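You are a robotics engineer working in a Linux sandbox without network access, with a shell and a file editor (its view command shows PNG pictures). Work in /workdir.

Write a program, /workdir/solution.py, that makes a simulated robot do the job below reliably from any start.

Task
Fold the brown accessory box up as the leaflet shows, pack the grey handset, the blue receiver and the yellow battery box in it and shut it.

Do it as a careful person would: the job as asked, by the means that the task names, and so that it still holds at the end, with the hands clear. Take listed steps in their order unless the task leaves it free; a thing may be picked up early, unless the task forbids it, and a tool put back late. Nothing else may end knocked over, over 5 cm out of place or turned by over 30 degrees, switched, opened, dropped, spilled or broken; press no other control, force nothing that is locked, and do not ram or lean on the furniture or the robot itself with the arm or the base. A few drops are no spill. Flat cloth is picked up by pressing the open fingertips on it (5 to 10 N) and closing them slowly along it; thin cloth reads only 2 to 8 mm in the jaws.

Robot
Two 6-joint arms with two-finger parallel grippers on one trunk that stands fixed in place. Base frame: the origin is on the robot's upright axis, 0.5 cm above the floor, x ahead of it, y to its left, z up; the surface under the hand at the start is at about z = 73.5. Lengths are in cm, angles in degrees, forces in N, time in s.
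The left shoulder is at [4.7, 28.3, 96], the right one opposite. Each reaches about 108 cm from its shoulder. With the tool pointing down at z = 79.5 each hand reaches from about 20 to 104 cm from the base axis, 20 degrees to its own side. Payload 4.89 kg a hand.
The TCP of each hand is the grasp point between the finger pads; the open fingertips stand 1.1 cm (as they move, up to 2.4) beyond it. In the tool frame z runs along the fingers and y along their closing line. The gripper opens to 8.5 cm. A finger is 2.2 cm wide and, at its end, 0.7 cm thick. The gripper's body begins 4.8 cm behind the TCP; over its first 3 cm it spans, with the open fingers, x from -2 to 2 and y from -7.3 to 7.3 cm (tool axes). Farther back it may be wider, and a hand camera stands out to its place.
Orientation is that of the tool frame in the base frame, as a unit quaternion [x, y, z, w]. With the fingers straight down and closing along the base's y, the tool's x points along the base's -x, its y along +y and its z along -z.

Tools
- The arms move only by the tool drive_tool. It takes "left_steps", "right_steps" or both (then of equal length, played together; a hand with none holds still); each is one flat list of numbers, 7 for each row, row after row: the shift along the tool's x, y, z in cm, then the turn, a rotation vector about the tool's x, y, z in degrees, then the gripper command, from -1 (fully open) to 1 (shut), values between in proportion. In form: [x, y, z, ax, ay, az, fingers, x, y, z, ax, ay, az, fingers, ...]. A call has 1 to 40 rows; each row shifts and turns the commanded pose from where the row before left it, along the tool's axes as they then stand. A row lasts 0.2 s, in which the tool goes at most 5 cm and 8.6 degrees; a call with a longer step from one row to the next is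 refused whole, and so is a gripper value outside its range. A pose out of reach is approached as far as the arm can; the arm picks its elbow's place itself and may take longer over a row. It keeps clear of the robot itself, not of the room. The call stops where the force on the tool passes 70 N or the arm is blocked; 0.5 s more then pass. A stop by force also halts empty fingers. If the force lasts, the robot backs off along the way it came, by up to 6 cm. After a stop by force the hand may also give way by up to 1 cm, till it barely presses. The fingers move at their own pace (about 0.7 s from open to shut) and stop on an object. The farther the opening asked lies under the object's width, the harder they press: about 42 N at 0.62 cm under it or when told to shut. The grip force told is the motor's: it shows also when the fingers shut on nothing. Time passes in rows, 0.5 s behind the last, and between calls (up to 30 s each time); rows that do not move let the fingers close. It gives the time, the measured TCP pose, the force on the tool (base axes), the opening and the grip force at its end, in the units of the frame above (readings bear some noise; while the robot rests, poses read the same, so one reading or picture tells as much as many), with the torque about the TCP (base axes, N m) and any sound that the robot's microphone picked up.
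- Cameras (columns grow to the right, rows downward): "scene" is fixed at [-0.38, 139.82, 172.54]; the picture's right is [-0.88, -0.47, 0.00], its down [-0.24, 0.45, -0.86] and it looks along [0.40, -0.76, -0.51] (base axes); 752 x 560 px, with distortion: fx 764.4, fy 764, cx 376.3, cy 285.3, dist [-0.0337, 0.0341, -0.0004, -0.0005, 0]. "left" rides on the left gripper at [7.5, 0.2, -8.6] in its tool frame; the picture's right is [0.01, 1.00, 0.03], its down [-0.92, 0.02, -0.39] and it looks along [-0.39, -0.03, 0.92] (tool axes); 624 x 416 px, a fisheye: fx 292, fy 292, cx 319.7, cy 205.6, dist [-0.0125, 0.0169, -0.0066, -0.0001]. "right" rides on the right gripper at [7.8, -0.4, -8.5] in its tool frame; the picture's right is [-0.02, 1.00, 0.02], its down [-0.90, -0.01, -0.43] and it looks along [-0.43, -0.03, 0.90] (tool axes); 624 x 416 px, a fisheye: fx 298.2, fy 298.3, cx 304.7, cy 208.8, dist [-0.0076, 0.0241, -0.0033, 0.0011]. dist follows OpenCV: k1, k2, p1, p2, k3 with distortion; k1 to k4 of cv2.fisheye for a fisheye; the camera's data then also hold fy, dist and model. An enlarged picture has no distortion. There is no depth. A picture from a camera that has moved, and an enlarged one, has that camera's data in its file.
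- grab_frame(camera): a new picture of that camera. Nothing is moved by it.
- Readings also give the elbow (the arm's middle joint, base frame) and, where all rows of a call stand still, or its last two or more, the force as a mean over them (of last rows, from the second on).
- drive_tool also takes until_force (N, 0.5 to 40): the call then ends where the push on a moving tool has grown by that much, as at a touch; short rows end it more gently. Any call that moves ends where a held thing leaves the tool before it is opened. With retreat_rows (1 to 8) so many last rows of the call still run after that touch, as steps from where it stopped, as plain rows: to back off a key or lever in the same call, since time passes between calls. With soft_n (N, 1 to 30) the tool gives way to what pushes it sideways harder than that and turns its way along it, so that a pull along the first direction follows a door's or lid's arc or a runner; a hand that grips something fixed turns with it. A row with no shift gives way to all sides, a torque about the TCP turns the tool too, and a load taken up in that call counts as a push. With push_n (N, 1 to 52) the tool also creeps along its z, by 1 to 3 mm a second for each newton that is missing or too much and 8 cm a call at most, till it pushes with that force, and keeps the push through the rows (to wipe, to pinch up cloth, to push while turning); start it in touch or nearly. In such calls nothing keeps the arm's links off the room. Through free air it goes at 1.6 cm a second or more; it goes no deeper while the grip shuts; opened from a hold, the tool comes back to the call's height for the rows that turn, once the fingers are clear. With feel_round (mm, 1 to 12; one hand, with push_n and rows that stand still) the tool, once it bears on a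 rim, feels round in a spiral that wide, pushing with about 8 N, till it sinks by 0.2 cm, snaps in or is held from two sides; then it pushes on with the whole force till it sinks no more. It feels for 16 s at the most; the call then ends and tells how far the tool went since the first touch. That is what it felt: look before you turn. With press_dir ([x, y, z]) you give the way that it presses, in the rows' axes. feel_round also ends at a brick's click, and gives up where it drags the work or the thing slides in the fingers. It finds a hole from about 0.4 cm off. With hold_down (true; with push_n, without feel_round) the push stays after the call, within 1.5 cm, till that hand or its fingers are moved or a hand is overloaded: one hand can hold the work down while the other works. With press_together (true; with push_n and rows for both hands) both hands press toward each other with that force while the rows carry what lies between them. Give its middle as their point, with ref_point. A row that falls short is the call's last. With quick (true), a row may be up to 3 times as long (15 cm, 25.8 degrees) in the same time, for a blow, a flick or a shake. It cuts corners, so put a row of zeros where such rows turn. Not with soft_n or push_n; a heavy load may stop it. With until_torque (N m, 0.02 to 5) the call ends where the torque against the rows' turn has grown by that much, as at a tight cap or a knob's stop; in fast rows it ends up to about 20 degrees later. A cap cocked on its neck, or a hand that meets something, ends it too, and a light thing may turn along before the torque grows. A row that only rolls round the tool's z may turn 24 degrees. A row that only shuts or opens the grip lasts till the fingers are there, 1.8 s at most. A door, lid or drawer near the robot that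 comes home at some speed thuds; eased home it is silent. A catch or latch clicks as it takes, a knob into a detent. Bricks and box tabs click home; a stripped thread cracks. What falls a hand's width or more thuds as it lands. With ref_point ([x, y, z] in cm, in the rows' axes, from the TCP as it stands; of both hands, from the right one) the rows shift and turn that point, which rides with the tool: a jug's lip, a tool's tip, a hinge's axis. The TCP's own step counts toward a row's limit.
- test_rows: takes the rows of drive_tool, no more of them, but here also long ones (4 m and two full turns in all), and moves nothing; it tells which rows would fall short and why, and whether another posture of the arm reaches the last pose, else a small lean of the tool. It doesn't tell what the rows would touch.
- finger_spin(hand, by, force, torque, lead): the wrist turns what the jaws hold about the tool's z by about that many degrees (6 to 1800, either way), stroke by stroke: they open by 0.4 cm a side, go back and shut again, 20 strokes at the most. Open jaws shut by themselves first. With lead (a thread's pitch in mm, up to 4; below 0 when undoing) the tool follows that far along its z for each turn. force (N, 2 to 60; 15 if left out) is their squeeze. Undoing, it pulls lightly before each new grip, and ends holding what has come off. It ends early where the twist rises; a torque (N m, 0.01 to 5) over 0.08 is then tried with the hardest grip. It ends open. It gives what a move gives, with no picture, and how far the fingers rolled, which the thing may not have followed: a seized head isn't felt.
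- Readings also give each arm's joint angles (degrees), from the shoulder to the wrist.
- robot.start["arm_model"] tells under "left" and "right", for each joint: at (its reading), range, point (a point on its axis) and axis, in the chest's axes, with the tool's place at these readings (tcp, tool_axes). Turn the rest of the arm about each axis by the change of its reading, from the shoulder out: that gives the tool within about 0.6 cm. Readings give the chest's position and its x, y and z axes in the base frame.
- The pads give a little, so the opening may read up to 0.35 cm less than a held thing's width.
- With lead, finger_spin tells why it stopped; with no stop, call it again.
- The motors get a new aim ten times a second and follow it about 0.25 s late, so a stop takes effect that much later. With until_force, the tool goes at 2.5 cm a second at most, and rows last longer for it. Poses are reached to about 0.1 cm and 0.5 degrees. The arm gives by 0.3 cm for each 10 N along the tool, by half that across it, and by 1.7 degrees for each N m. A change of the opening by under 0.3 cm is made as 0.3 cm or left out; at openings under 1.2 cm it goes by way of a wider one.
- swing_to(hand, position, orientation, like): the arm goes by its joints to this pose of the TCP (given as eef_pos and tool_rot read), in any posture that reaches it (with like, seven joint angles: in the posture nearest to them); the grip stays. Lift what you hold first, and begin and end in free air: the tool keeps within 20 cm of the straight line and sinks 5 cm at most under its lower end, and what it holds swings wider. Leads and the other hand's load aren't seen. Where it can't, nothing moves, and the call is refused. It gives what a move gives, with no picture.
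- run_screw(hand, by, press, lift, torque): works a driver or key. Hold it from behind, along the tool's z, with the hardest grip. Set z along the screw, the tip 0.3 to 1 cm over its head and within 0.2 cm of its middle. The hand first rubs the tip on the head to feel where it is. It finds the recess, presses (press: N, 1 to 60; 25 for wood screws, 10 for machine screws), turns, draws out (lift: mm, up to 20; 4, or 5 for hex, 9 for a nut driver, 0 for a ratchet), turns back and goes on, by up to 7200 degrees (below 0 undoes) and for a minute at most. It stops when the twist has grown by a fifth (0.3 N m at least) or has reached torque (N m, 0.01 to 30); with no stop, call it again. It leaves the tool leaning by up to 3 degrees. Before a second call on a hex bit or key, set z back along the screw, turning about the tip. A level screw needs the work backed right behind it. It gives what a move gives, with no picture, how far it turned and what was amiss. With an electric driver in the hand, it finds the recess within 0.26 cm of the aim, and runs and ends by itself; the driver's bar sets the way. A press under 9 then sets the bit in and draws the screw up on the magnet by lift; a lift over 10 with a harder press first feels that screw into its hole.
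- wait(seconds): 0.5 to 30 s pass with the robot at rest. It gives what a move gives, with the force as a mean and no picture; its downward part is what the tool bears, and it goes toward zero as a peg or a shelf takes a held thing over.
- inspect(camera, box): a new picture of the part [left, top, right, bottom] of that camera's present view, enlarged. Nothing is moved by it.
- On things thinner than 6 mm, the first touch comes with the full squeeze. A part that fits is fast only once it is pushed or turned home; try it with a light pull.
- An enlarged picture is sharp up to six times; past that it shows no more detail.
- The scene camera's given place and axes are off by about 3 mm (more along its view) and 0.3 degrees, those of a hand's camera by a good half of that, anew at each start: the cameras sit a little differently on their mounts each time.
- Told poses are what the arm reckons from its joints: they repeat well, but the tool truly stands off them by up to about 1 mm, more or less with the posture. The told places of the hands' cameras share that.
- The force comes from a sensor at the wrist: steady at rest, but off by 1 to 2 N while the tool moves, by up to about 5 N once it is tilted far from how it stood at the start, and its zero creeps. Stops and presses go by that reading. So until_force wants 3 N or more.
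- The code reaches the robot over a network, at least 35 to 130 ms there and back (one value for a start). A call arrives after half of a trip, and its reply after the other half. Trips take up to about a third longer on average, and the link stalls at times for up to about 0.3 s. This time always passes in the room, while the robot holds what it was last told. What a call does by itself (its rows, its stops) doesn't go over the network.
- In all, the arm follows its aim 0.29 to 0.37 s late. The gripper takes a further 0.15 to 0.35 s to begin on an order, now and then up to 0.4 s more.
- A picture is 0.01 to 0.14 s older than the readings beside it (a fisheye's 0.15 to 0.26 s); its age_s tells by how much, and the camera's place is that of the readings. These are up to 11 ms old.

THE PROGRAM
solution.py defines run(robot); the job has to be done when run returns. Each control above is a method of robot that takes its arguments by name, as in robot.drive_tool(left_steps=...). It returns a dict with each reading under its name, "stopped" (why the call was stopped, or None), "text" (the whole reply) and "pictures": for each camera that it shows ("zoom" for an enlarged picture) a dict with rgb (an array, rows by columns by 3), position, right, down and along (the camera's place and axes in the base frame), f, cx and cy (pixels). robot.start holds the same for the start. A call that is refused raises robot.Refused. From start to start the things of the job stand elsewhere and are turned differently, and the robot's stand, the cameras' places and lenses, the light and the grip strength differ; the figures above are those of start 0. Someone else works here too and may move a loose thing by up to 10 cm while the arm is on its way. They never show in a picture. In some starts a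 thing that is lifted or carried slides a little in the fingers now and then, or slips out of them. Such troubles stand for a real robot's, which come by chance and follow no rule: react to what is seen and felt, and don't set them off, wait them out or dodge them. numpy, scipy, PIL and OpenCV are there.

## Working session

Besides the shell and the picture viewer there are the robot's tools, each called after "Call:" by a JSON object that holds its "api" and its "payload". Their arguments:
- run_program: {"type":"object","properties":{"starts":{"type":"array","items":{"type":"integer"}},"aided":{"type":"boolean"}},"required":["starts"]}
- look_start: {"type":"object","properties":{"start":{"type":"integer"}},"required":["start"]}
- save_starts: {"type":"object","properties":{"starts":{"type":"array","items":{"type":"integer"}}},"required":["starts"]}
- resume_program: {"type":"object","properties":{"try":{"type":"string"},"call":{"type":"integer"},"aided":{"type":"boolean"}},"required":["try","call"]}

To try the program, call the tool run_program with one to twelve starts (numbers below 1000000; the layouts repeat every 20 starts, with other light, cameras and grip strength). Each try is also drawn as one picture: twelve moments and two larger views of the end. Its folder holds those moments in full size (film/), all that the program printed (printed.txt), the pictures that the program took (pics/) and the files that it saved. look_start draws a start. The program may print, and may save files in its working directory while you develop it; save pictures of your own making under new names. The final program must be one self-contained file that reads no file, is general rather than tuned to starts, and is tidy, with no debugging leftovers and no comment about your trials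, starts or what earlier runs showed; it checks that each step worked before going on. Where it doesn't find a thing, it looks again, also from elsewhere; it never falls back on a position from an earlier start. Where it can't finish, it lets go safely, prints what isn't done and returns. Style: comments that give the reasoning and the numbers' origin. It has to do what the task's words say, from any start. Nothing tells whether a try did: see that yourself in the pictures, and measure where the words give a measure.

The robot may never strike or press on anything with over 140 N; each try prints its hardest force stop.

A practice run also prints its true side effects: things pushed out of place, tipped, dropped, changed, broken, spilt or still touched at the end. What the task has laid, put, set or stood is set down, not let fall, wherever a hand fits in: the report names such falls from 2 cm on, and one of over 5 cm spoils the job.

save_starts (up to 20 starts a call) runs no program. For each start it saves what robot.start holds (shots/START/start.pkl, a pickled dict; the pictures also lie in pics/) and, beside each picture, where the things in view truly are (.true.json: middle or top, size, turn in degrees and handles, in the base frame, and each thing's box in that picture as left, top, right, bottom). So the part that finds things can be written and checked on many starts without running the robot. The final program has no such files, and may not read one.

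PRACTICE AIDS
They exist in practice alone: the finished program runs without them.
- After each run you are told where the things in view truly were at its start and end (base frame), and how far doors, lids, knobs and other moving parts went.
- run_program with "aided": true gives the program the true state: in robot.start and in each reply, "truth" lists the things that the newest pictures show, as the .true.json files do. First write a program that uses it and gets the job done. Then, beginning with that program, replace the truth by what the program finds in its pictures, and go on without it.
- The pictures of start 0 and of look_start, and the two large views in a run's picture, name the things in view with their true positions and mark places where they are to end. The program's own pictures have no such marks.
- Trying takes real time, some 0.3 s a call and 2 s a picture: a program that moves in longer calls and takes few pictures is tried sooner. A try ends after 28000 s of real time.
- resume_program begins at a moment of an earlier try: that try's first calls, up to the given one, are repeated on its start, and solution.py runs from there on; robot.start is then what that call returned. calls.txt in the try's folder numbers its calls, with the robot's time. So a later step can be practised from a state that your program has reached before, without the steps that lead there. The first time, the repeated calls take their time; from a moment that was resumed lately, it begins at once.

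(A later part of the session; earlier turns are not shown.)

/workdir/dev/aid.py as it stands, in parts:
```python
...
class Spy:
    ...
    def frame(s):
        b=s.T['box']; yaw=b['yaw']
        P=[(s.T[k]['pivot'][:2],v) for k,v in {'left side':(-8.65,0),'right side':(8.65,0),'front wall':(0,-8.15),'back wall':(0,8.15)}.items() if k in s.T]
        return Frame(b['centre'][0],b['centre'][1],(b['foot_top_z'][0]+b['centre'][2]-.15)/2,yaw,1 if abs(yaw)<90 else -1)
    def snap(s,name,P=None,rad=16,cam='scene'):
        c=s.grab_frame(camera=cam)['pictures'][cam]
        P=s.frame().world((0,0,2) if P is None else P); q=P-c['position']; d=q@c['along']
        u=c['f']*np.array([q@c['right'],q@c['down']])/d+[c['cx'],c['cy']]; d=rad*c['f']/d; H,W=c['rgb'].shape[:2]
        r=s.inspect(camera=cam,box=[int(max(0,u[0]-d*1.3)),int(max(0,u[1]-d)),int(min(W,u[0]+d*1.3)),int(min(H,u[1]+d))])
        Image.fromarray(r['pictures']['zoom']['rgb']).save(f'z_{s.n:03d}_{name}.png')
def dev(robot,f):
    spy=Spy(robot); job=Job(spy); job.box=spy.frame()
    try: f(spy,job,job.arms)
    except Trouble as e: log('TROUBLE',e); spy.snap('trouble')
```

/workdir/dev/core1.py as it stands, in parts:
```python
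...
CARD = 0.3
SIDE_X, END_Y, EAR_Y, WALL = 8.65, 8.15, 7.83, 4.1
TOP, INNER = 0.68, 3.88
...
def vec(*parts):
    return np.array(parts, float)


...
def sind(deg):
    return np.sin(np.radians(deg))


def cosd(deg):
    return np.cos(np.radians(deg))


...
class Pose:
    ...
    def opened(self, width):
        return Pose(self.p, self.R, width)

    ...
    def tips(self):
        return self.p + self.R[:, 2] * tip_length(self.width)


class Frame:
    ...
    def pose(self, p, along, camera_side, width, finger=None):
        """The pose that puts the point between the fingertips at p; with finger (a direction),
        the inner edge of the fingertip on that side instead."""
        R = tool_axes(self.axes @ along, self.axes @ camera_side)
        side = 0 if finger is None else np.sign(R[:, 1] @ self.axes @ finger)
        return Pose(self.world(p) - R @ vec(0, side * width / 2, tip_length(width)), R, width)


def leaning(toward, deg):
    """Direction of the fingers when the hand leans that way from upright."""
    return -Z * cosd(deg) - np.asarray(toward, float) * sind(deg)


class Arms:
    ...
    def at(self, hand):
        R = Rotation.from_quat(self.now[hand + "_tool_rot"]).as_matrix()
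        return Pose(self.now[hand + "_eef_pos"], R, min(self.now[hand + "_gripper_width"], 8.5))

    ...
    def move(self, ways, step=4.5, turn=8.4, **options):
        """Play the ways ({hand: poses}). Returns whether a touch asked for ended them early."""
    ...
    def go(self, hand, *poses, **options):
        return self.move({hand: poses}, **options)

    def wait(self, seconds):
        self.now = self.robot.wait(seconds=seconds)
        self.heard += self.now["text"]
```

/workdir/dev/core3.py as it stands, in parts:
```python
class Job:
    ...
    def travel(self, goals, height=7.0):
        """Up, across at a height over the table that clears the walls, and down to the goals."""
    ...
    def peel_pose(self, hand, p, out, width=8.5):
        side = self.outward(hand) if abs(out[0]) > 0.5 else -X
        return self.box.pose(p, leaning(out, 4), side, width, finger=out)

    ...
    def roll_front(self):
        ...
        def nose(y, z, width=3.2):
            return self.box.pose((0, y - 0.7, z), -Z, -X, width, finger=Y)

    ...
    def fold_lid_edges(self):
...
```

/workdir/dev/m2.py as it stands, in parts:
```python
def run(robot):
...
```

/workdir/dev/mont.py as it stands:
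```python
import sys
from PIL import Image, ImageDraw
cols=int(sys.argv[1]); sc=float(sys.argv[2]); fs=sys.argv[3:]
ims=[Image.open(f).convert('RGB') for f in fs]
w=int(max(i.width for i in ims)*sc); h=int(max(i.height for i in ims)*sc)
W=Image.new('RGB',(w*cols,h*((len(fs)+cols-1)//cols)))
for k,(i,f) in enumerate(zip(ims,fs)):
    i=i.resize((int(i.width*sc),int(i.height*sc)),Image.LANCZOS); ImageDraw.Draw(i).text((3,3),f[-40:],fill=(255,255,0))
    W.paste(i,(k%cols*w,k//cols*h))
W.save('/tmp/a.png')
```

```bash
cd /workdir && cat dev/core1.py dev/core3.py
```

```text
import cv2
import numpy as np
from scipy import ndimage
from scipy.optimize import least_squares
from scipy.spatial.transform import Rotation

X, Y, Z = np.eye(3)
HANDS = ("left", "right")

# ---------------------------------------------------------------------------------------------
# The blank, in its own frame: origin on the table under the middle of the floor, y toward the
# lid, x across. All figures are the die-cut's measures in cm; hinges lie in the card's mid-plane.
CARD = 0.3
SIDE_X, END_Y, EAR_Y, WALL = 8.65, 8.15, 7.83, 4.1
TOP, INNER = 0.68, 3.88
WING_X, LID, WING, FLAP = 8.2, 15.3, 3.3, 3.3
LID_Y = END_Y + WALL
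FLAP_Y = LID_Y + LID


class Trouble(Exception):
    """A step did not work out."""


def vec(*parts):
    return np.array(parts, float)


def unit(v):
    return np.asarray(v, float) / np.linalg.norm(v)


def sind(deg):
    return np.sin(np.radians(deg))


def cosd(deg):
    return np.cos(np.radians(deg))


def rot(axis, deg):
    return Rotation.from_rotvec(unit(axis) * np.radians(deg)).as_matrix()


def wrap(deg, period=360):
    return (deg + period / 2) % period - period / 2


def tool_axes(along, camera_side):
    """Tool orientation with the fingers pointing along, and the camera (tool +x) to that side."""
    z = unit(along)
    x = unit(camera_side - z * (camera_side @ z))
    return np.column_stack([x, np.cross(z, x), z])


def tip_length(width):
    """How far the fingertips stand beyond the TCP: they swing on 5.7 cm links, upright at 1 cm."""
    return 2.32 - 5.7 * (1 - np.sqrt(1 - ((width / 2 - 0.52) / 5.7) ** 2)) + 0.0014 * width ** 2


class Pose:
    """Where a hand is to be: TCP, tool axes and opening."""

    def __init__(self, p, R, width):
        self.p, self.R, self.width = np.asarray(p, float), R, width

    def __add__(self, shift):
        return Pose(self.p + shift, self.R, self.width)

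    def opened(self, width):
        return Pose(self.p, self.R, width)

    @property
    def tips(self):
        return self.p + self.R[:, 2] * tip_length(self.width)


class Frame:
    """The blank's frame on the table. Its x always points away from the robot, so with the lid
    to the right it is a mirror image: blank and robot are symmetric, and one plan serves both."""

    def __init__(self, x, y, z, yaw, mirror=1):
        self.origin, self.yaw, self.mirror = vec(x, y, z), yaw, mirror
        self.axes = rot(Z, yaw) * vec(mirror, 1, 1)

    def world(self, p):
        return self.origin + np.asarray(p, float) @ self.axes.T

    def local(self, p):
        return (np.asarray(p, float) - self.origin) @ self.axes

    def pose(self, p, along, camera_side, width, finger=None):
        """The pose that puts the point between the fingertips at p; with finger (a direction),
        the inner edge of the fingertip on that side instead."""
        R = tool_axes(self.axes @ along, self.axes @ camera_side)
        side = 0 if finger is None else np.sign(R[:, 1] @ self.axes @ finger)
        return Pose(self.world(p) - R @ vec(0, side * width / 2, tip_length(width)), R, width)


def leaning(toward, deg):
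    """Direction of the fingers when the hand leans that way from upright."""
    return -Z * cosd(deg) - np.asarray(toward, float) * sind(deg)


class Arms:
    """Drives the hands through absolute poses and keeps the newest readings."""

    def __init__(self, robot):
        self.robot, self.now, self.heard = robot, robot.start, ""
        self.aim = {hand: self.at(hand) for hand in HANDS}
        self.zero = {hand: np.zeros(3) for hand in HANDS}

    def at(self, hand):
        R = Rotation.from_quat(self.now[hand + "_tool_rot"]).as_matrix()
        return Pose(self.now[hand + "_eef_pos"], R, min(self.now[hand + "_gripper_width"], 8.5))

    def force(self, hand):
        return np.array(self.now[hand + "_force"]) - self.zero[hand]

    def tare(self, hand):
        """In free air: zero the force, whose offset changes with tilt, and count from where the
        hand truly is, which takes out the arm's 0.1 cm of lag."""
        self.zero[hand] = np.array(self.now[hand + "_force"])
        self.aim[hand] = self.at(hand).opened(self.aim[hand].width)

    def give(self, hand, push):
        """How far beyond a contact to aim for that push (N, base axes). The arm is a spring of
        about 31 N/cm away from its shoulder and 21 N/cm else; the elbow couples reach and height."""
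        reach = self.aim[hand].p - vec(6, 42 if hand == "left" else -42, 0)
        turn = rot(Z, np.degrees(np.arctan2(reach[1], reach[0])))
        spring = turn @ np.array([[31, 0, -7], [0, 21, 0], [-7, 0, 21]]) @ turn.T
        return np.linalg.solve(spring, push)

    def rows(self, ways, step, turn):
        """Rows for the hands' lists of poses; the hands pass their n-th poses together."""
        rows = {hand: [] for hand in ways}
        here = {hand: self.aim[hand] for hand in ways}
        for i in range(max(map(len, ways.values()))):
            there = {hand: way[min(i, len(way) - 1)] for hand, way in ways.items()}
            spin = {h: Rotation.from_matrix(here[h].R.T @ there[h].R).as_rotvec() for h in ways}
            count = int(np.ceil(max(max(np.linalg.norm(there[h].p - here[h].p) / step,
                                        np.degrees(np.linalg.norm(spin[h])) / turn, 1) for h in ways)))
            for hand in ways:
                shift = (there[hand].p - here[hand].p) / count
                grip = np.clip(1 - there[hand].width / 4.25, -1, 1)
                for k in range(count):
                    R = here[hand].R @ Rotation.from_rotvec(spin[hand] * k / count).as_matrix()
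                    rows[hand].append([*(shift @ R), *np.degrees(spin[hand] / count), grip])
            here = there
        return {hand: np.array(r) for hand, r in rows.items()}

    def move(self, ways, step=4.5, turn=8.4, **options):
        """Play the ways ({hand: poses}). Returns whether a touch asked for ended them early."""
        rows = self.rows(ways, step, turn)
        self.heard = ""
        for first in range(0, len(rows[next(iter(ways))]), 40):
            steps = {hand + "_steps": r[first:first + 40].ravel().tolist() for hand, r in rows.items()}
            self.now = self.robot.drive_tool(**steps, **options)
            self.heard += self.now["text"]
            if self.now["stopped"] or "short" in self.now["text"]:
                for hand in ways:
                    self.aim[hand] = self.at(hand).opened(ways[hand][-1].width)
                if "until_force" in options and "as was asked" in (self.now["stopped"] or ""):
                    return True
                raise Trouble("a move was cut short: " + (self.now["stopped"] or "out of reach"))
        for hand, way in ways.items():
            self.aim[hand] = way[-1]
        return False

    def go(self, hand, *poses, **options):
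        return self.move({hand: poses}, **options)

    def wait(self, seconds):
        self.now = self.robot.wait(seconds=seconds)
        self.heard += self.now["text"]


class Job:
    def __init__(self, robot):
        self.arms = Arms(robot)
        self.box = None

    @property
    def front(self):
        return "right" if self.box.mirror > 0 else "left"

    @property
    def back(self):
        return "left" if self.box.mirror > 0 else "right"

    def outward(self, hand):
        return Y if hand == self.back else -Y

    def travel(self, goals, height=7.0):
        """Up, across at a height over the table that clears the walls, and down to the goals."""
        ways = {}
        for hand, goal in goals.items():
            here = self.arms.aim[hand]
            rise = [max(0, self.box.origin[2] + height - pose.tips[2]) for pose in (here, goal)]
            ways[hand] = [here + Z * rise[0], goal + Z * rise[1], goal + Z * min(rise[1], 1.5), goal]
        self.arms.move(ways)

    def hold_pose(self, hand, y, z=CARD):
        out = self.outward(hand)
        return self.box.pose((0, y, z + 0.5), leaning(out, 30), out, 0)

    def hold(self, hand, y, force, z=CARD):
        arms = self.arms
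        touch = self.hold_pose(hand, y, z)
        arms.tare(hand)
        arms.go(hand, touch, touch + arms.give(hand, -force * Z), step=0.6)

    def peel_pose(self, hand, p, out, width=8.5):
        side = self.outward(hand) if abs(out[0]) > 0.5 else -X
        return self.box.pose(p, leaning(out, 4), side, width, finger=out)

    def peel(self, hand, hinge, out, length, push, angle=75):
        """Raise a flat panel by its cut edge."""
        arms, box = self.arms, self.box
        inward = box.axes @ -out
        edge = hinge * vec(1, 1, 0) + out * length
        arms.tare(hand)
        down = arms.give(hand, -2 * Z)
        arms.go(hand, self.peel_pose(hand, edge + out * 0.8, out) + down,
                self.peel_pose(hand, edge + out * 0.8, out) + down,
                self.peel_pose(hand, edge, out) + down + arms.give(hand, inward * 12), step=0.6)
        for _ in range(4):
            missing = 16 - arms.force(hand) @ -inward
            if missing < 5:
                break
            arms.go(hand, arms.aim[hand] + arms.give(hand, inward * missing))
        slip = inward * ((arms.at(hand).p - self.peel_pose(hand, edge, out).p) @ inward)
        way = []
        for a in np.r_[0, 3, np.linspace(8, angle, 7)]:
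            radial, tangent = out * cosd(a) + Z * sind(a), Z * cosd(a) - out * sind(a)
            load = box.axes @ (tangent * 13 / length - radial * push)
            way.append(self.peel_pose(hand, hinge + radial * length - tangent * 0.1, out) + slip + arms.give(hand, load))
        arms.go(hand, *way, step=1.5)
        log('   slip', slip, 'radial', arms.force(hand) @ box.axes @ radial)
        return arms.force(hand) @ box.axes @ radial > 0.35 * push

    def fold(self, hand, hinge, out, length, angle, force):
        """Peel a panel up, get the pad behind it and bend it over."""
        arms, box = self.arms, self.box
        if not self.peel(hand, hinge, out, length, 18):
            raise Trouble("slipped off")
        width = 8.5 if out[0] else 3.5
        way = [self.peel_pose(hand, hinge + out * 1.0 + Z * (length + 1.2), out),
               self.peel_pose(hand, hinge + out * (length + 1) + Z * (length + 0.5), out, width),
               self.peel_pose(hand, hinge + out * (length + 0.8) + Z * 0.3, out, width)]
        arms.go(hand, *way, step=2.5)
        way = []
        for a in (25, 45, 65, 85):
            way.append(self.peel_pose(hand, hinge + out * (length * cosd(a) + 0.1) + Z * max(0.3, length * sind(a) - 1.3), out, width))
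        for a in np.linspace(100, angle, 4):
            radial, tangent = out * cosd(a) + Z * sind(a), Z * cosd(a) - out * sind(a)
            way.append(self.peel_pose(hand, hinge + radial * (length - 1.1) - tangent * CARD / 2, out, width)
                       + arms.give(hand, box.axes @ tangent * (force if a == angle else 4)))
        arms.go(hand, *way)
        arms.wait(5)
        arms.go(hand, way[-2], way[-4], way[2], way[2] + Z * 3)

    def fold_sides(self):
        for s in (-1, 1):
            hinge, out = vec(s * SIDE_X, -2.5, CARD / 2), s * X
            goals = {self.front: self.peel_pose(self.front, hinge + out * (WALL + 0.8) + Z * 0.8, out)}
            if s < 0:
                goals[self.back] = self.hold_pose(self.back, 3.5) + Z * 0.8
            self.travel(goals)
            if s < 0:
                self.hold(self.back, 3.5, 36)
            self.fold(self.front, hinge, out, WALL, 160, 14)

    def ear_way(self, hand, s):
        end = self.outward(hand)
        hinge = vec(s * (SIDE_X + 0.15), 0, 1.0) + end * EAR_Y
        way = []
        for a in np.linspace(-55, 150, 11):
            along, behind = end * cosd(a) - s * X * sind(a), end * sind(a) + s * X * cosd(a)
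            half = max(0.7 * abs(behind[0]) + 1.1 * abs(behind[1]), 1.3 * abs(behind[0]) + 0.7 * abs(behind[1]))
            way.append(self.box.pose(hinge + along * 3.0 + behind * (half + CARD / 2), -Z, end, 0))
        return way

    def fold_ears(self):
        for hand, holder in ((self.front, self.back), (self.back, self.front)):
            for s in (1, -1):
                way = self.ear_way(hand, s)
                goals = {hand: way[0]}
                y = 3.5 * self.outward(holder)[1]
                if s > 0:
                    goals[holder] = self.hold_pose(holder, y) + Z * 0.8
                self.travel(goals)
                if s > 0:
                    self.hold(holder, y, 15)
                self.arms.go(hand, *way)
                self.arms.wait(4)
                self.arms.go(hand, *way[-2:-7:-1], way[-6] + Z * 5)

    def roll_front(self):
        arms, hand = self.arms, self.front
        hinge, out, length = vec(0, -END_Y, CARD / 2), -Y, WALL + TOP + INNER
        self.travel({hand: self.peel_pose(hand, hinge + out * (length + 0.8) + Z * 0.8, out),
                     self.back: self.hold_pose(self.back, 2.5) + Z * 0.8})
        self.hold(self.back, 2.5, 30)
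        if not self.peel(hand, hinge, out, length, 11): raise Trouble('x')

        def nose(y, z, width=3.2):
            return self.box.pose((0, y - 0.7, z), -Z, -X, width, finger=Y)

        arms.go(hand, self.peel_pose(hand, hinge + out * 2.5 + Z * (length + 1.2), out),
                nose(-END_Y - length - 1, length + 1), nose(-END_Y - length - 1, 2))
        way = [nose(-END_Y - length * cosd(a) - 0.75, length * sind(a) - 1.6) for a in (25, 40, 55, 70, 88)]
        arms.go(hand, *way)
        way = [nose(-8.0 + 2.9 * sind(b) - 0.15 * cosd(b), 4.6 + 2.9 * cosd(b) + 0.15 * sind(b)) for b in (25, 45, 68, 90)]
        for p in way: arms.go(hand, p)
        arms.go(hand, nose(-4.8, 3.8))
        if arms.force(hand)[2] > 14: raise Trouble('jam')
        arms.go(hand, nose(-4.6, 3.0))
        arms.go(hand, nose(-4.45, 2.0), step=0.5)
        for w in (2.2, 1.5, 0.8):
            arms.go(hand, *[self.box.pose((0, -7.81 + max(w - 1.1, 0) / 2, 2.0), -Z, -X, w)] * 3)
        arms.go(hand, *[arms.aim[hand].opened(3)] * 3, arms.aim[hand].opened(3) + Z * 5)

    def fold_lid_edges(self):
        hand = self.back
        panels = [(vec(s * WING_X, 21.5, CARD / 2), s * X) for s in (1, -1)] + [(vec(0, FLAP_Y, CARD / 2), Y)]
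        for i, (hinge, out) in enumerate(panels):
            goals = {hand: self.peel_pose(hand, hinge + out * (WING + 0.8) + Z * 0.8, out)}
            if i == 0:
                goals[self.front] = self.hold_pose(self.front, 14) + Z * 0.8
            self.travel(goals)
            if i == 0:
                self.hold(self.front, 14, 38)
            self.fold(hand, hinge, out, WING, 162, 5)
```

```bash
cd /workdir && cat dev/aid.py dev/m1.py dev/m2.py dev/mk.sh dev/last.sh; cat runs/011_start0/log.txt | cut -c1-330 | head -70
```

```text
# ======================= dev aids =======================
import json
from PIL import Image
np.set_printoptions(precision=2,suppress=True,linewidth=200)
def log(*a):
    with open('log.txt','a') as f: print(*a,file=f)
SHORT={'left side':'LS','right side':'RS','left front ear':'LF','right front ear':'RF','left back ear':'LB','right back ear':'RB','front wall':'FW','wall top':'WT','inner wall':'IW','back wall':'BW','lid':'LID','left lid wing':'LW','right lid wing':'RW','lid flap':'FL'}
class Spy:
    """logs every call with the truth's changes"""
    def __init__(s,robot):
        s.r=robot; s.start=robot.start; s.Refused=robot.Refused; s.T={}; s.n=0; s.shown={}; s.note('start',{},robot.start)
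    def note(s,name,kw,r):
        import traceback
        for t in r.get('truth') or []: s.T[t['name'].replace('brown accessory box','').strip() or 'box']=t
        with open('truth.jsonl','a') as f: f.write(json.dumps(dict(n=s.n,name=name,r={k:v for k,v in r.items() if k not in('pictures','arm_model')}),default=str)+'\n')
        cur={v:f"{v}{s.T[k]['now']+0.01:.0f}" for k,v in SHORT.items() if k in s.T}
        if 'box' in s.T: b=s.T['box']; cur['box']=f"box{b['centre']} y{b['yaw']:.0f} t{b['tilt']}"
        ch=' '.join(v for k,v in cur.items() if s.shown.get(k,k+'0')!=v and v!=k+'-0'); s.shown=cur
        who=[f.name for f in traceback.extract_stack() if f.name not in('note','call','go','move','wait','<lambda>')][-1]
        hs=[h for h in HANDS if h+'_steps' in kw] if name!='wait' else HANDS
        extra=r['text'].split('chest axes')[-1].split('\n',1)[1:] if 'chest axes' in r['text'] else []
        if name in('grab_frame','inspect') and not ch: return
        log(s.n,who if name=='drive_tool' else name,f"{r.get('t',0):.0f}s",*[f"{h[0]}F{r[h+'_force']} w{r[h+'_gripper_width']}".replace(', ',' ') for h in hs],ch,*[e[:250] for e in extra])
    def __getattr__(s,name):
        def call(**kw):
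            r=getattr(s.r,name)(**kw); s.n+=1; s.note(name,kw,r); return r
        return call
    def frame(s):
        b=s.T['box']; yaw=b['yaw']
        P=[(s.T[k]['pivot'][:2],v) for k,v in {'left side':(-8.65,0),'right side':(8.65,0),'front wall':(0,-8.15),'back wall':(0,8.15)}.items() if k in s.T]
        return Frame(b['centre'][0],b['centre'][1],(b['foot_top_z'][0]+b['centre'][2]-.15)/2,yaw,1 if abs(yaw)<90 else -1)
    def snap(s,name,P=None,rad=16,cam='scene'):
        c=s.grab_frame(camera=cam)['pictures'][cam]
        P=s.frame().world((0,0,2) if P is None else P); q=P-c['position']; d=q@c['along']
        u=c['f']*np.array([q@c['right'],q@c['down']])/d+[c['cx'],c['cy']]; d=rad*c['f']/d; H,W=c['rgb'].shape[:2]
        r=s.inspect(camera=cam,box=[int(max(0,u[0]-d*1.3)),int(max(0,u[1]-d)),int(min(W,u[0]+d*1.3)),int(min(H,u[1]+d))])
        Image.fromarray(r['pictures']['zoom']['rgb']).save(f'z_{s.n:03d}_{name}.png')
def dev(robot,f):
    spy=Spy(robot); job=Job(spy); job.box=spy.frame()
    try: f(spy,job,job.arms)
    except Trouble as e: log('TROUBLE',e); spy.snap('trouble')
def run(robot):
    spy=Spy(robot); job=Job(spy); arms=job.arms; job.box=spy.frame()
    def grips(f): return {job.front:f.pose((0,-3,CARD),-Z,-X,4.5),job.back:f.pose((0,22,CARD),-Z,-X,4.5)}
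    b=job.box
    job.travel({h:p+Z for h,p in grips(b).items()})
    for h in HANDS: arms.tare(h)
    arms.move({h:[p,p+arms.give(h,-8*Z)] for h,p in grips(b).items()},step=.5)
    t=Frame(65,-4,b.origin[2],-3)
    arms.move({h:[p+arms.give(h,-8*Z)] for h,p in grips(t).items()},step=1.2)
    arms.move({h:[p+3*Z] for h,p in grips(t).items()})
    job.box=spy.frame(); job.fold_sides(); spy.snap('sides')
    job.box=spy.frame(); job.fold_ears(); spy.snap('ears')
    job.box=spy.frame(); job.roll_front(); spy.snap('front')
    job.box=spy.frame(); job.fold_lid_edges(); spy.snap('lid',(0,10,2),20)
def run(robot):
    def f(spy,job,arms):
        job.fold_sides()
        job.box=spy.frame(); job.fold_ears(); spy.snap('ears')
        job.box=spy.frame(); job.roll_front(); spy.snap('front')
        if spy.T['front wall']['now']<80: return
        job.box=spy.frame(); job.fold_lid_edges(); spy.snap('lid',(0,10,2),20)
    dev(robot,f)
cd /workdir; cat dev/core?.py dev/aid.py $1 > solution.py; python3 -m py_compile solution.py; date
cd /workdir; date; cd $(ls -d runs/*|tail -1); pwd; cat log.txt; tail -5 printed.txt; ls z_*.png >/dev/null 2>&1 && python3 ../../dev/mont.py 3 ${1:-.8} z_*.png
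0 start 8s box[66.3, -3.0, 73.7] y-3 t0
1 travel 12s lF[-0.7 -0.6 3.2] w0.0 rF[0.1 -0.1 -0.2] w8.53 
2 hold 14s lF[-3.2 -3.8 42.3] w0.0 
3 peel 16s rF[-11.6 0.8 3.2] w8.55 
4 peel 18s rF[-10.9 -0.8 13.1] w8.55 LS68 box[66.5, -2.9, 73.7] y-3 t0
   slip [ 0.09 -0.    0.  ] radial 15.075037448617888
5 fold 20s rF[0.5 0.2 0.5] w8.53 LS31
6 fold 22s rF[-10.2 1.0 22.9] w8.55 LS144 LF-17 LB-17
7 wait 27s lF[1.9 -3.1 40.4] w0.0 rF[-3.8 3.3 11.0] w8.6 LS158 LF-68 LB-68
8 fold 30s rF[0.0 0.1 0.1] w8.53 LS90 LF-34 LB-34
9 travel 32s rF[0.2 -0.1 0.3] w8.53 
10 peel 34s rF[15.7 -1.2 1.4] w8.55 box[66.4, -2.8, 73.7] y-3 t0
11 peel 36s rF[8.9 -1.0 10.5] w8.55 RS71 box[66.2, -2.8, 73.7] y-4 t0
   slip [ 0.01 -0.   -0.  ] radial 12.113274196734162
12 fold 38s rF[0.0 -0.1 0.3] w8.53 RS33
13 fold 40s rF[9.6 0.2 19.3] w8.55 RS143 RF-15 RB-15
14 wait 46s lF[-4.0 -1.3 42.2] w0.0 rF[4.1 1.6 11.3] w8.55 RS158 RF-71 RB-71
15 fold 47s rF[0.1 -0.2 0.0] w8.53 RS90 RF-36 RB-36
16 travel 50s lF[-0.6 -0.7 2.3] w0.0 rF[2.2 0.2 3.2] w2.15 RS34 RF-2 RB-5 FW1 BW1 LID0 RW1 box[64.0, -6.2, 74.8] y14 t7
17 hold 51s lF[-1.4 -1.2 19.7] w0.0 RS28 RB-2 BW0 box[63.9, -6.2, 73.7] y14 t0
18 fold_ears 54s rF[0.3 0.0 0.5] w0.0 RS42 RF-4 RB-4 box[63.3, -5.9, 73.7] y10 t0
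19 wait 59s lF[-2.5 0.5 20.0] w0.0 rF[0.1 -0.1 0.3] w0.0 
20 fold_ears 61s rF[0.2 0.1 -0.4] w0.0 
21 travel 63s rF[-0.1 0.3 0.7] w0.0 
22 fold_ears 66s rF[-2.9 -9.9 14.3] w0.0 LS161 RS44 LF-78 LB-78 RB-5 box[64.8, -5.8, 73.7] y17 t0
23 wait 70s lF[4.3 5.5 17.6] w0.0 rF[-3.0 -9.7 14.3] w0.0 
24 fold_ears 72s rF[0.0 0.4 0.0] w0.0 LS96 LF-44 LB-44 box[64.8, -5.9, 73.7] y17 t0
25 travel 76s lF[0.5 0.1 0.1] w0.0 rF[0.0 1.0 0.2] w0.0 LS95 RF-5 box[64.6, -5.9, 73.7] y17 t0
26 hold 77s rF[-0.8 2.8 21.3] w0.0 RF-4 box[64.7, -5.9, 73.7] y17 t0
27 fold_ears 80s lF[2.9 3.5 -0.3] w0.0 RS95 RF-14 box[64.7, -6.1, 73.7] y17 t0
28 wait 85s lF[2.6 3.6 -0.1] w0.0 rF[-0.6 -1.3 21.5] w0.0 
29 fold_ears 87s lF[0.0 0.3 -0.4] w0.0 RS71
30 travel 89s lF[-0.2 0.0 0.3] w0.0 LID0
31 fold_ears 92s lF[0.3 0.6 -0.1] w0.0 
32 wait 96s lF[0.3 0.7 0.1] w0.0 rF[-0.3 -1.0 21.4] w0.0 
33 fold_ears 98s lF[0.2 0.0 -0.7] w0.0 box[64.7, -6.0, 73.7] y17 t0
36 travel 102s lF[-0.2 -0.8 2.5] w0.0 rF[-0.4 0.6 0.4] w8.53 RS62 RF-15 box[64.7, -6.1, 73.8] y17 t1
37 hold 104s lF[2.9 -6.7 36.6] w0.0 RF-9 RB-6 box[64.7, -6.0, 73.7] y17 t0
38 peel 106s rF[3.6 -12.7 3.8] w8.55 
39 peel 109s rF[3.8 -2.5 4.7] w8.55 RS61 FW62 WT13 IW12 box[64.7, -5.9, 73.7] y17 t0
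   slip [-0.    0.01  0.  ] radial 4.987965356843075
40 roll_front 112s rF[0.2 0.1 0.5] w3.2 FW29 WT0 IW0
41 roll_front 113s rF[1.1 -1.7 -0.4] w3.15 LF-59 FW82 WT8 IW7
42 roll_front 114s rF[1.8 -3.4 0.4] w3.2 LF-76 FW89 WT14 IW12
43 roll_front 115s rF[-0.5 -2.3 4.4] w3.27 LS94 WT23 IW13
44 roll_front 116s rF[0.3 -1.5 5.6] w3.33 LF-73 WT40
45 roll_front 117s rF[-0.5 1.0 7.2] w3.35 LS92 LF-66 FW87 WT59 IW12
46 roll_front 118s rF[-2.2 -2.4 14.6] w3.33 LS88 LF-53 FW83 WT79 IW9
TROUBLE jam
```

```bash
cd /workdir && python3 - <<'E'
import re
s=open('dev/core3.py').read()
old=s[s.index('    def travel('):s.index('    def hold_pose')]
new='''    def travel(self, goals, height=7.0):
        """Up, across at a height over the table that clears the walls, and down to the goals."""
        arms = self.arms
        across, down = {}, {}
        for hand, goal in goals.items():
            here = arms.aim[hand]
            rise = [max(0, self.box.origin[2] + height - pose.tips[2]) for pose in (here, goal)]
            across[hand] = [here + Z * rise[0], goal + Z * rise[1]]
            down[hand] = [goal + Z * min(rise[1], 1.5), goal]
        arms.move(across)
        arms.await_fingers(goals)
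        arms.move(down)

'''
s=s.replace(old,new)
open('dev/core3.py','w').write(s)
s=open('dev/core1.py').read()
s+='''
    def await_fingers(self, hands):
        """The fingers lag the arm by up to 1.5 s."""
        for _ in range(4):
            if all(abs(self.at(hand).width - self.aim[hand].width) < 0.35 for hand in hands):
                return
            self.wait(0.5)
'''
open('dev/core1.py','w').write(s)
E
sh dev/mk.sh dev/m2.py
```

```text
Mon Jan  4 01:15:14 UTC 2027
```

Call:
{"api": "resume_program", "payload": {"try": "009_start0", "call": 4, "aided": true}}

```text
start 0: the program ran to its end; ended at 154 s after 72 calls; force stops 0; side effects: none; picture: runs/012_start0/film.png
truly, at the start (base frame, cm): brown accessory box middle [72.9, -0.5, 73.7], turned -6.0 degrees; grey handset middle [77.3, -34.2, 74.5], turned 153.0 degrees; brown accessory box inside top [72.9, -0.4, 73.8], turned -6.0 degrees; blue receiver middle [63.0, -35.9, 74.8], turned -40.0 degrees; yellow battery box middle [67.3, 46.1, 74.3], turned -159.0 degrees; brown accessory box left lid wing middle [65.3, 20.6, 73.7], turned to 0.0 degrees (shut 90.0, open 0.0); brown accessory box left back ear middle [63.3, 10.7, 73.7], turned to 0.0 degrees (shut 90.0, open 0.0); brown accessory box lid middle [75.0, 19.3, 73.7], turned to 0.0 degrees (shut 90.0, open 0.0); brown accessory box lid flap middle [76.0, 28.5, 73.7], turned to 0.0 degrees (shut 90.0, open 0.0); brown accessory box back wall middle [74.0, 9.6, 73.7], turned to -0.0 degrees (shut 90.0, open 0.0); brown accessory box right lid wing middle [84.7, 18.5, 73.7], turned to 0.0 degrees (shut 90.0, open 0.0); brown accessory box left side middle [62.2, 0.6, 73.7], turned to 0.0 degrees (shut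 90.0, open 0.0); brown accessory box right back ear middle [84.6, 8.4, 73.7], turned to 0.0 degrees (shut 90.0, open 0.0); brown accessory box left front ear middle [61.2, -9.7, 73.7], turned to -0.0 degrees (shut 90.0, open 0.0); brown accessory box inner wall middle [71.3, -15.4, 73.7], turned to 0.0 degrees (shut 90.0, open 0.0); brown accessory box wall top middle [71.6, -13.1, 73.7], turned to 0.0 degrees (shut 90.0, open 0.0)
truly, at the end (base frame, cm): brown accessory box middle [65.7, 23.5, 73.7], turned 0.0 degrees; grey handset middle [77.3, -34.2, 74.5], turned 153.0 degrees; brown accessory box inside top [65.7, 23.7, 73.8], turned 0.0 degrees; blue receiver middle [63.0, -35.9, 74.8], turned -40.0 degrees; yellow battery box middle [67.4, 57.1, 74.3], turned 180.0 degrees; brown accessory box wall top middle [65.6, 12.6, 77.1], turned to 40.3 degrees (shut 90.0, open 0.0); brown accessory box right front ear middle [71.8, 15.4, 75.9], turned to 85.3 degrees (shut 90.0, open 0.0); brown accessory box front wall middle [65.6, 14.0, 75.2], turned to 48.8 degrees (shut 90.0, open 0.0); brown accessory box inner wall middle [65.6, 12.6, 79.5], turned to 1.4 degrees (shut 90.0, open 0.0); brown accessory box right side middle [74.4, 23.4, 75.7], turned to 86.8 degrees (shut 90.0, open 0.0); brown accessory box left front ear middle [59.4, 15.5, 75.9], turned to 85.5 degrees (shut 90.0, open 0.0); brown accessory box right back ear middle [72.2, 31.4, 75.8], turned to 86.6 degrees (shut 90.0, open 0.0); brown accessory box left side middle [56.9, 23.6, 75.7], turned to 86.8 degrees (shut 90.0, open 0.0); brown accessory box back wall middle [65.8, 33.7, 73.7], turned to -0.1 degrees (shut 90.0, open 0.0); brown accessory box left back ear middle [59.3, 31.5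, 75.8], turned to 86.3 degrees (shut 90.0, open 0.0); brown accessory box lid middle [65.8, 43.4, 73.7], turned to 0.1 degrees (shut 90.0, open 0.0)
truly, parts that move: brown accessory box left lid wing turns from 90 (shut) to 0 (open) degrees: 0 at the start, 0 to 0.1 on the way, 0.1 at the end; brown accessory box left back ear turns from 90 (shut) to 0 (open) degrees: 0 at the start, -69.9 to 150.8 on the way, 86.3 at the end; brown accessory box lid turns from 90 (shut) to 0 (open) degrees: 0 at the start, -0.1 to 0.1 on the way, 0.1 at the end; brown accessory box lid flap turns from 90 (shut) to 0 (open) degrees: 0 at the start, 0 to 0 on the way, 0 at the end; brown accessory box back wall turns from 90 (shut) to 0 (open) degrees: -0 at the start, -0.1 to 0.1 on the way, -0.1 at the end; brown accessory box right lid wing turns from 90 (shut) to 0 (open) degrees: 0 at the start, 0 to 0.1 on the way, 0.1 at the end; brown accessory box left side turns from 90 (shut) to 0 (open) degrees: 0 at the start, 0 to 158 on the way, 86.8 at the end; brown accessory box right back ear turns from 90 (shut) to 0 (open) degrees: 0 at the start, -71.5 to 149.5 on the way, 86.6 at the end
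```

```bash
cd /workdir && sh dev/last.sh | tail -n +18 | cut -c1-250
```

```text
   slip [ 0.07 -0.   -0.  ] radial 12.767570366099699
14 fold 40s rF[-0.2 0.1 0.8] w8.53 RS33
15 fold 42s rF[13.1 0.3 19.6] w8.55 RS143 RF-16 RB-16
16 wait 47s lF[-3.8 -0.5 42.7] w0.0 rF[6.5 2.4 11.4] w8.55 RS158 RF-71 RB-71
17 fold 49s rF[0.2 0.3 0.4] w8.53 RS91 RF-37 RB-37
18 travel 52s lF[-0.3 -0.6 2.1] w0.0 rF[0.3 0.1 0.6] w0.0 LID0 box[66.1, -2.7, 73.7] y-3 t0
19 travel 53s lF[-0.7 -0.7 2.7] w0.0 rF[0.0 0.0 0.3] w0.0 
20 hold 54s lF[-2.4 -0.8 21.6] w0.0 
21 fold_ears 58s rF[-0.8 -0.4 0.1] w0.0 RS86 RF148
22 wait 62s lF[-2.0 -1.2 21.8] w0.0 rF[-0.9 0.2 0.0] w0.0 
23 fold_ears 64s rF[0.5 -0.2 0.2] w0.0 RS85 RF85
24 travel 67s rF[0.4 0.3 -0.2] w0.0 box[66.2, -2.7, 73.7] y-3 t0
25 travel 69s rF[-0.3 -0.3 0.7] w0.0 
26 fold_ears 72s rF[0.6 -0.8 0.3] w0.0 LS86 LF149
27 wait 76s lF[-1.8 -1.1 21.7] w0.0 rF[0.6 -0.2 1.0] w0.0 LF148
28 fold_ears 78s rF[0.1 0.1 -0.8] w0.0 LS85 LF86
29 travel 80s lF[0.1 0.4 -0.1] w0.0 rF[0.3 1.1 0.4] w0.0 LF85 box[66.1, -2.7, 73.7] y-3 t0
30 travel 82s lF[-0.1 0.2 0.7] w0.0 rF[-0.4 1.2 0.9] w0.0 
31 hold 83s rF[-1.1 3.9 21.1] w0.0 
32 fold_ears 87s lF[-0.9 0.9 -0.1] w0.0 RB150
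33 wait 91s lF[-0.6 1.0 0.0] w0.0 rF[-1.2 3.5 21.3] w0.0 RB149
34 fold_ears 93s lF[0.1 0.3 -0.5] w0.0 RB87
35 travel 95s lF[0.6 0.1 -0.1] w0.0 
36 travel 96s lF[0.0 0.1 0.3] w0.0 
37 fold_ears 99s lF[0.7 1.1 0.5] w0.0 LS87 LB151
38 wait 104s lF[0.6 0.6 0.2] w0.0 rF[-1.2 2.9 21.5] w0.0 LS86 LB150
39 fold_ears 106s lF[0.1 0.1 -0.5] w0.0 LS85 LB87
42 travel 111s lF[-0.2 -0.2 2.8] w0.0 rF[0.1 0.4 0.3] w8.47 box[66.1, -2.7, 73.7] y-4 t0
43 travel 112s lF[-0.6 -0.7 3.3] w0.0 rF[-0.1 0.4 0.7] w8.47 
44 hold 114s lF[-1.6 -3.8 35.1] w0.0 box[66.1, -2.8, 73.7] y-4 t0
45 peel 115s rF[-0.2 -14.8 2.7] w8.55 box[66.1, -2.7, 73.7] y-4 t0
46 peel 119s rF[2.1 -3.3 5.7] w8.55 FW60 WT14 IW12
   slip [0.   0.03 0.  ] radial 5.854094143020171
47 roll_front 121s rF[-0.1 0.0 0.7] w3.15 FW26 WT-1
48 roll_front 123s rF[0.2 -1.9 0.7] w3.15 LF88 RF88 FW82 WT8 IW7
49 roll_front 124s rF[0.2 -2.8 0.0] w3.15 LF91 RF91 FW91 WT13 IW11
50 roll_front 125s rF[0.5 -2.2 4.7] w3.25 WT21 IW13
51 roll_front 126s rF[0.6 -1.2 5.8] w3.27 LF92 RF92 WT36
52 roll_front 126s rF[1.3 0.6 7.0] w3.33 LF93 RF94 WT52 IW12
53 roll_front 128s rF[0.4 0.2 8.3] w3.4 LS86 RS86 RF93 FW88 WT70 IW9
54 roll_front 130s rF[0.7 -2.2 11.4] w3.45 LS87 RS87 LF97 RF97 FW91 WT74
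55 roll_front 132s rF[0.3 -9.9 15.1] w3.52 LF98 RF98 WT72 IW5
56 roll_front 133s rF[1.2 -3.7 10.6] w3.15 LF95 RF95 WT70 box[66.1, -2.6, 73.7] y-4 t0
57 roll_front 134s rF[1.6 0.3 10.6] w3.15 LF91 RF91 FW89 WT72
58 roll_front 136s rF[2.4 0.6 10.1] w3.15 LF89 RF89 FW86 WT75
59 roll_front 138s rF[-0.6 -1.0 0.3] w3.05 FW82 WT49 IW2
60 grab_frame 0s FW83
62 travel 142s lF[-0.1 -0.2 0.5] w8.53 rF[-1.0 0.2 0.8] w0.0 LF86 RF86 LB86 FW63 WT45 box[65.8, 21.4, 73.7] y0 t0
63 travel 143s lF[-0.2 0.1 1.0] w8.53 rF[-0.1 0.6 1.0] w0.0 RF85 FW49 WT40 IW1 box[65.9, 23.5, 73.7] y0 t0
64 hold 145s rF[0.5 6.0 34.7] w0.0 
65 peel 147s lF[2.9 0.8 5.1] w8.55 
66 peel 148s lF[5.1 -0.6 8.2] w8.55 
67 peel 149s lF[5.4 0.5 8.5] w8.55 
68 peel 150s lF[7.0 0.5 11.2] w8.55 
69 peel 151s lF[7.4 1.0 11.6] w8.55 
70 peel 154s lF[0.2 0.0 0.1] w8.53 box[65.7, 23.5, 73.7] y0 t0
   slip [-1.62  0.11  0.  ] radial -0.4018954798846442
TROUBLE slipped off
```

```bash
cd /workdir && python3 - <<'E'
import json,numpy as np
for l in open('runs/012_start0/truth.jsonl'):
    d=json.loads(l)
    if 49<=d['n']<=62:
        r=d['r']
        T={t['name'].replace('brown accessory box','').strip():t for t in r.get('truth') or []}
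        print(d['n'],r.get('right_eef_pos'),r.get('right_gripper_width'),r.get('right_grasp_force'),[(k,T[k]['centre'],T[k]['now']) for k in('front wall','wall top','inner wall') if k in T])
E
ls runs/012_start0 runs/012_start0/film
```

```text
49 [65.67, -11.96, 83.06] 3.15 0.2 [('front wall', [65.6, -10.8, 75.7], 90.7), ('wall top', [65.6, -10.7, 78.1], 13.1), ('inner wall', [65.6, -9.8, 80.3], 10.7)]
50 [65.7, -11.04, 82.7] 3.25 0.1 [('front wall', [65.6, -10.8, 75.7], 90.7), ('wall top', [65.6, -10.6, 78.1], 21.0), ('inner wall', [65.7, -9.4, 80.1], 13.1)]
51 [65.76, -10.25, 81.85] 3.27 0.2 [('front wall', [65.6, -10.8, 75.7], 90.7), ('wall top', [65.6, -10.5, 78.1], 35.8), ('inner wall', [65.7, -8.8, 79.6], 13.3)]
52 [65.74, -9.91, 80.83] 3.33 0.8 [('front wall', [65.6, -10.8, 75.7], 90.7), ('wall top', [65.6, -10.5, 78.0], 52.4), ('inner wall', [65.7, -8.4, 79.0], 12.4)]
53 [65.79, -9.7, 79.93] 3.4 2.1 [('front wall', [65.6, -10.9, 75.7], 88.3), ('wall top', [65.6, -10.6, 77.9], 69.7), ('inner wall', [65.7, -8.3, 78.5], 8.8)]
54 [65.8, -9.58, 79.3] 3.45 5.3 [('front wall', [65.6, -10.8, 75.7], 90.9), ('wall top', [65.6, -10.4, 77.9], 74.0), ('inner wall', [65.8, -8.1, 78.2], 8.6)]
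55 [65.88, -9.71, 78.44] 3.52 8.1 [('front wall', [65.6, -10.8, 75.7], 90.9), ('wall top', [65.6, -10.4, 77.9], 71.6), ('inner wall', [65.8, -8.1, 78.4], 5.3)]
56 [65.85, -9.97, 78.39] 3.15 24.8 [('front wall', [65.6, -10.8, 75.7], 90.8), ('wall top', [65.6, -10.4, 77.9], 69.7), ('inner wall', [65.7, -8.1, 78.5], 4.8)]
57 [65.87, -10.14, 78.39] 3.15 24.8 [('front wall', [65.6, -10.8, 75.7], 88.5), ('wall top', [65.6, -10.6, 77.9], 72.3), ('inner wall', [65.7, -8.3, 78.5], 4.8)]
58 [65.84, -10.32, 78.35] 3.15 25.1 [('front wall', [65.6, -10.9, 75.7], 86.1), ('wall top', [65.6, -10.7, 77.9], 74.9), ('inner wall', [65.7, -8.5, 78.5], 4.8)]
59 [65.69, -10.45, 82.79] 3.05 0.1 [('front wall', [65.6, -11.1, 75.7], 82.3), ('wall top', [65.6, -11.1, 78.0], 48.8), ('inner wall', [65.7, -9.5, 79.7], 2.3)]
60 None None None [('front wall', [65.6, -11.1, 75.7], 82.7), ('wall top', [65.6, -11.1, 78.0], 48.8), ('inner wall', [65.7, -9.5, 79.7], 2.3)]
61 None None None [('front wall', [65.6, -11.0, 75.7], 83.3), ('wall top', [65.6, -11.0, 78.0], 48.9), ('inner wall', [65.7, -9.4, 79.7], 2.3)]
62 [67.06, 10.27, 82.45] 0.0 31.0 [('front wall', [65.8, 12.3, 75.5], 62.9), ('wall top', [65.8, 11.5, 77.7], 44.6), ('inner wall', [65.8, 12.3, 79.9], 2.2)]
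runs/012_start0:
calls.txt
film
film.png
log.txt
pics
printed.txt
solution.py
truth.jsonl
z_041_ears.png
z_061_front.png
z_072_trouble.png

runs/012_start0/film:
00_0s.png
01_12s.png
02_33s.png
03_47s.png
04_62s.png
05_76s.png
06_93s.png
07_106s.png
08_112s.png
09_125s.png
10_147s.png
11_154s.png
```

View /tmp/a.png

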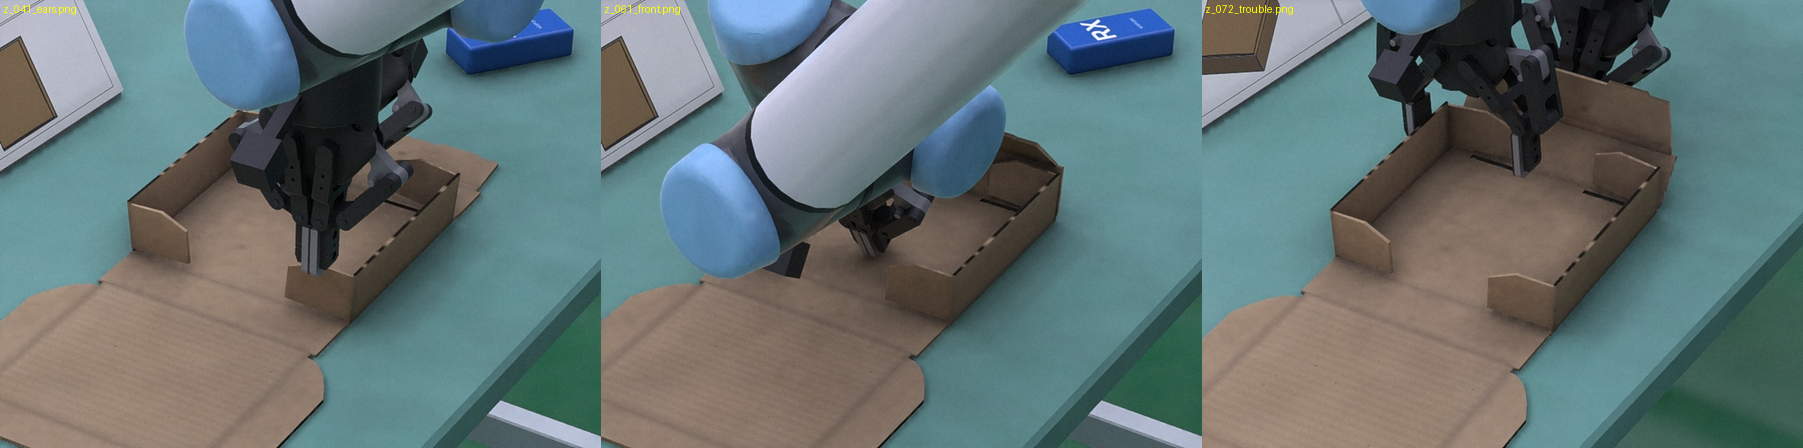

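```bash
cd /workdir
python3 - <<'E'
s=open('dev/core3.py').read()
old=s[s.index('        def nose(y, z'):s.index('    def fold_lid_edges')]
new='''        self.roll_over()

    def roll_over(self):
        arms, hand = self.arms, self.front
        hinge, out, length = vec(0, -END_Y, CARD / 2), -Y, WALL + TOP + INNER

        def lead(y, z, lean=0, width=4.4):
            return self.box.pose((0, y, z), leaning(-Y, lean), -X, width, finger=Y)

        arms.go(hand, self.peel_pose(hand, hinge + out * 2.5 + Z * (length + 1.2), out),
                lead(-END_Y - length - 1.7, length + 1), lead(-END_Y - length - 1.7, 2))
        way = [lead(-END_Y - length * cosd(a) - 1.45, length * sind(a) - 1.6, lean) for a, lean in ((25, 0), (40, 10), (55, 25), (70, 40), (88, 55))]
        arms.go(hand, *way)
        for p in [(-7.0, 7.0, 55), (-5.9, 6.3, 54), (-5.2, 5.4, 42), (-4.8, 4.3, 34), (-5.0, 3.0, 19, 3.6), (-5.9, 2.2, 9, 2.5), (-6.8, 1.9, 0, 1.55), (-7.41, 1.9, 0, 0.8)]:
            arms.go(hand, lead(*p))
            arms.await_fingers([hand])
        arms.go(hand, arms.aim[hand].opened(3), arms.aim[hand].opened(3) + Z * 5)

'''
s=s.replace(old,new)
open('dev/core3.py','w').write(s)
open('dev/m2.py','w').write('''def run(robot):
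    def f(spy,job,arms):
        job.roll_front(); spy.snap('front')
        if spy.T['front wall']['now']<80 or spy.T['inner wall']['now']<50: return
        job.box=spy.frame(); job.fold_lid_edges(); spy.snap('lid',(0,10,2),20)
    dev(robot,f)
''')
E
sh dev/mk.sh dev/m2.py
```

```text
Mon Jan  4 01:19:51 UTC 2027
```

Call:
{"api": "resume_program", "payload": {"try": "012_start0", "call": 43, "aided": true}}

```text
start 0: the program ran to its end; ended at 119 s after 7 calls; force stops 0; side effects: rk box is still touched; picture: runs/013_start0/film.png
truly, at the start (base frame, cm): brown accessory box middle [72.9, -0.5, 73.7], turned -6.0 degrees; grey handset middle [77.3, -34.2, 74.5], turned 153.0 degrees; brown accessory box inside top [72.9, -0.4, 73.8], turned -6.0 degrees; blue receiver middle [63.0, -35.9, 74.8], turned -40.0 degrees; yellow battery box middle [67.3, 46.1, 74.3], turned -159.0 degrees; brown accessory box left lid wing middle [65.3, 20.6, 73.7], turned to 0.0 degrees (shut 90.0, open 0.0); brown accessory box left back ear middle [63.3, 10.7, 73.7], turned to 0.0 degrees (shut 90.0, open 0.0); brown accessory box lid middle [75.0, 19.3, 73.7], turned to 0.0 degrees (shut 90.0, open 0.0); brown accessory box lid flap middle [76.0, 28.5, 73.7], turned to 0.0 degrees (shut 90.0, open 0.0); brown accessory box back wall middle [74.0, 9.6, 73.7], turned to -0.0 degrees (shut 90.0, open 0.0); brown accessory box right lid wing middle [84.7, 18.5, 73.7], turned to 0.0 degrees (shut 90.0, open 0.0); brown accessory box left side middle [62.2, 0.6, 73.7], turned to 0.0 degrees (shut 90.0, open 0.0); brown accessory box right back ear middle [84.6, 8.4, 73.7], turned to 0.0 degrees (shut 90.0, open 0.0); brown accessory box left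 front ear middle [61.2, -9.7, 73.7], turned to -0.0 degrees (shut 90.0, open 0.0); brown accessory box inner wall middle [71.3, -15.4, 73.7], turned to 0.0 degrees (shut 90.0, open 0.0); brown accessory box wall top middle [71.6, -13.1, 73.7], turned to 0.0 degrees (shut 90.0, open 0.0)
truly, at the end (base frame, cm): brown accessory box middle [66.1, -2.6, 73.7], turned -4.0 degrees; grey handset middle [77.3, -34.2, 74.5], turned 153.0 degrees; brown accessory box inside top [66.1, -2.4, 73.8], turned -4.0 degrees; blue receiver middle [63.0, -35.9, 74.8], turned -40.0 degrees; yellow battery box middle [67.3, 46.1, 74.3], turned -159.0 degrees; brown accessory box back wall middle [66.8, 7.6, 73.7], turned to 0.0 degrees (shut 90.0, open 0.0); brown accessory box left back ear middle [60.1, 5.8, 75.9], turned to 86.7 degrees (shut 90.0, open 0.0); brown accessory box right back ear middle [73.1, 4.9, 75.9], turned to 87.0 degrees (shut 90.0, open 0.0); brown accessory box left front ear middle [59.4, -10.2, 75.9], turned to 85.4 degrees (shut 90.0, open 0.0); brown accessory box left side middle [57.3, -2.0, 75.7], turned to 85.3 degrees (shut 90.0, open 0.0); brown accessory box right front ear middle [71.9, -11.0, 76.0], turned to 85.3 degrees (shut 90.0, open 0.0); brown accessory box right side middle [74.9, -3.1, 75.7], turned to 84.7 degrees (shut 90.0, open 0.0); brown accessory box front wall middle [65.5, -12.8, 73.8], turned to 3.6 degrees (shut 90.0, open 0.0); brown accessory box wall top middle [65.3, -15.2, 73.9], turned to -1.4 degrees (shut 90.0, open 0.0); brown accessory box inner wall middle [65.2, -17.5, 74.0], turned to -1.0 degrees (shut 90.0, open 0.0); brown accessory box lid middle [67.4, 17.3, 73.7], turned to -0.0 degrees (shut 90.0, open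 0.0)
truly, parts that move: brown accessory box left lid wing turns from 90 (shut) to 0 (open) degrees: 0 at the start, 0 to 0.1 on the way, 0.1 at the end; brown accessory box left back ear turns from 90 (shut) to 0 (open) degrees: 0 at the start, -69.9 to 150.8 on the way, 86.7 at the end; brown accessory box lid turns from 90 (shut) to 0 (open) degrees: 0 at the start, -0.1 to 0 on the way, -0 at the end; brown accessory box lid flap turns from 90 (shut) to 0 (open) degrees: 0 at the start, 0 to 0 on the way, 0 at the end; brown accessory box back wall turns from 90 (shut) to 0 (open) degrees: -0 at the start, -0 to 0.1 on the way, 0 at the end; brown accessory box right lid wing turns from 90 (shut) to 0 (open) degrees: 0 at the start, 0 to 0.1 on the way, 0.1 at the end; brown accessory box left side turns from 90 (shut) to 0 (open) degrees: 0 at the start, 0 to 158 on the way, 85.3 at the end; brown accessory box right back ear turns from 90 (shut) to 0 (open) degrees: 0 at the start, -71.5 to 149.5 on the way, 87 at the end
```

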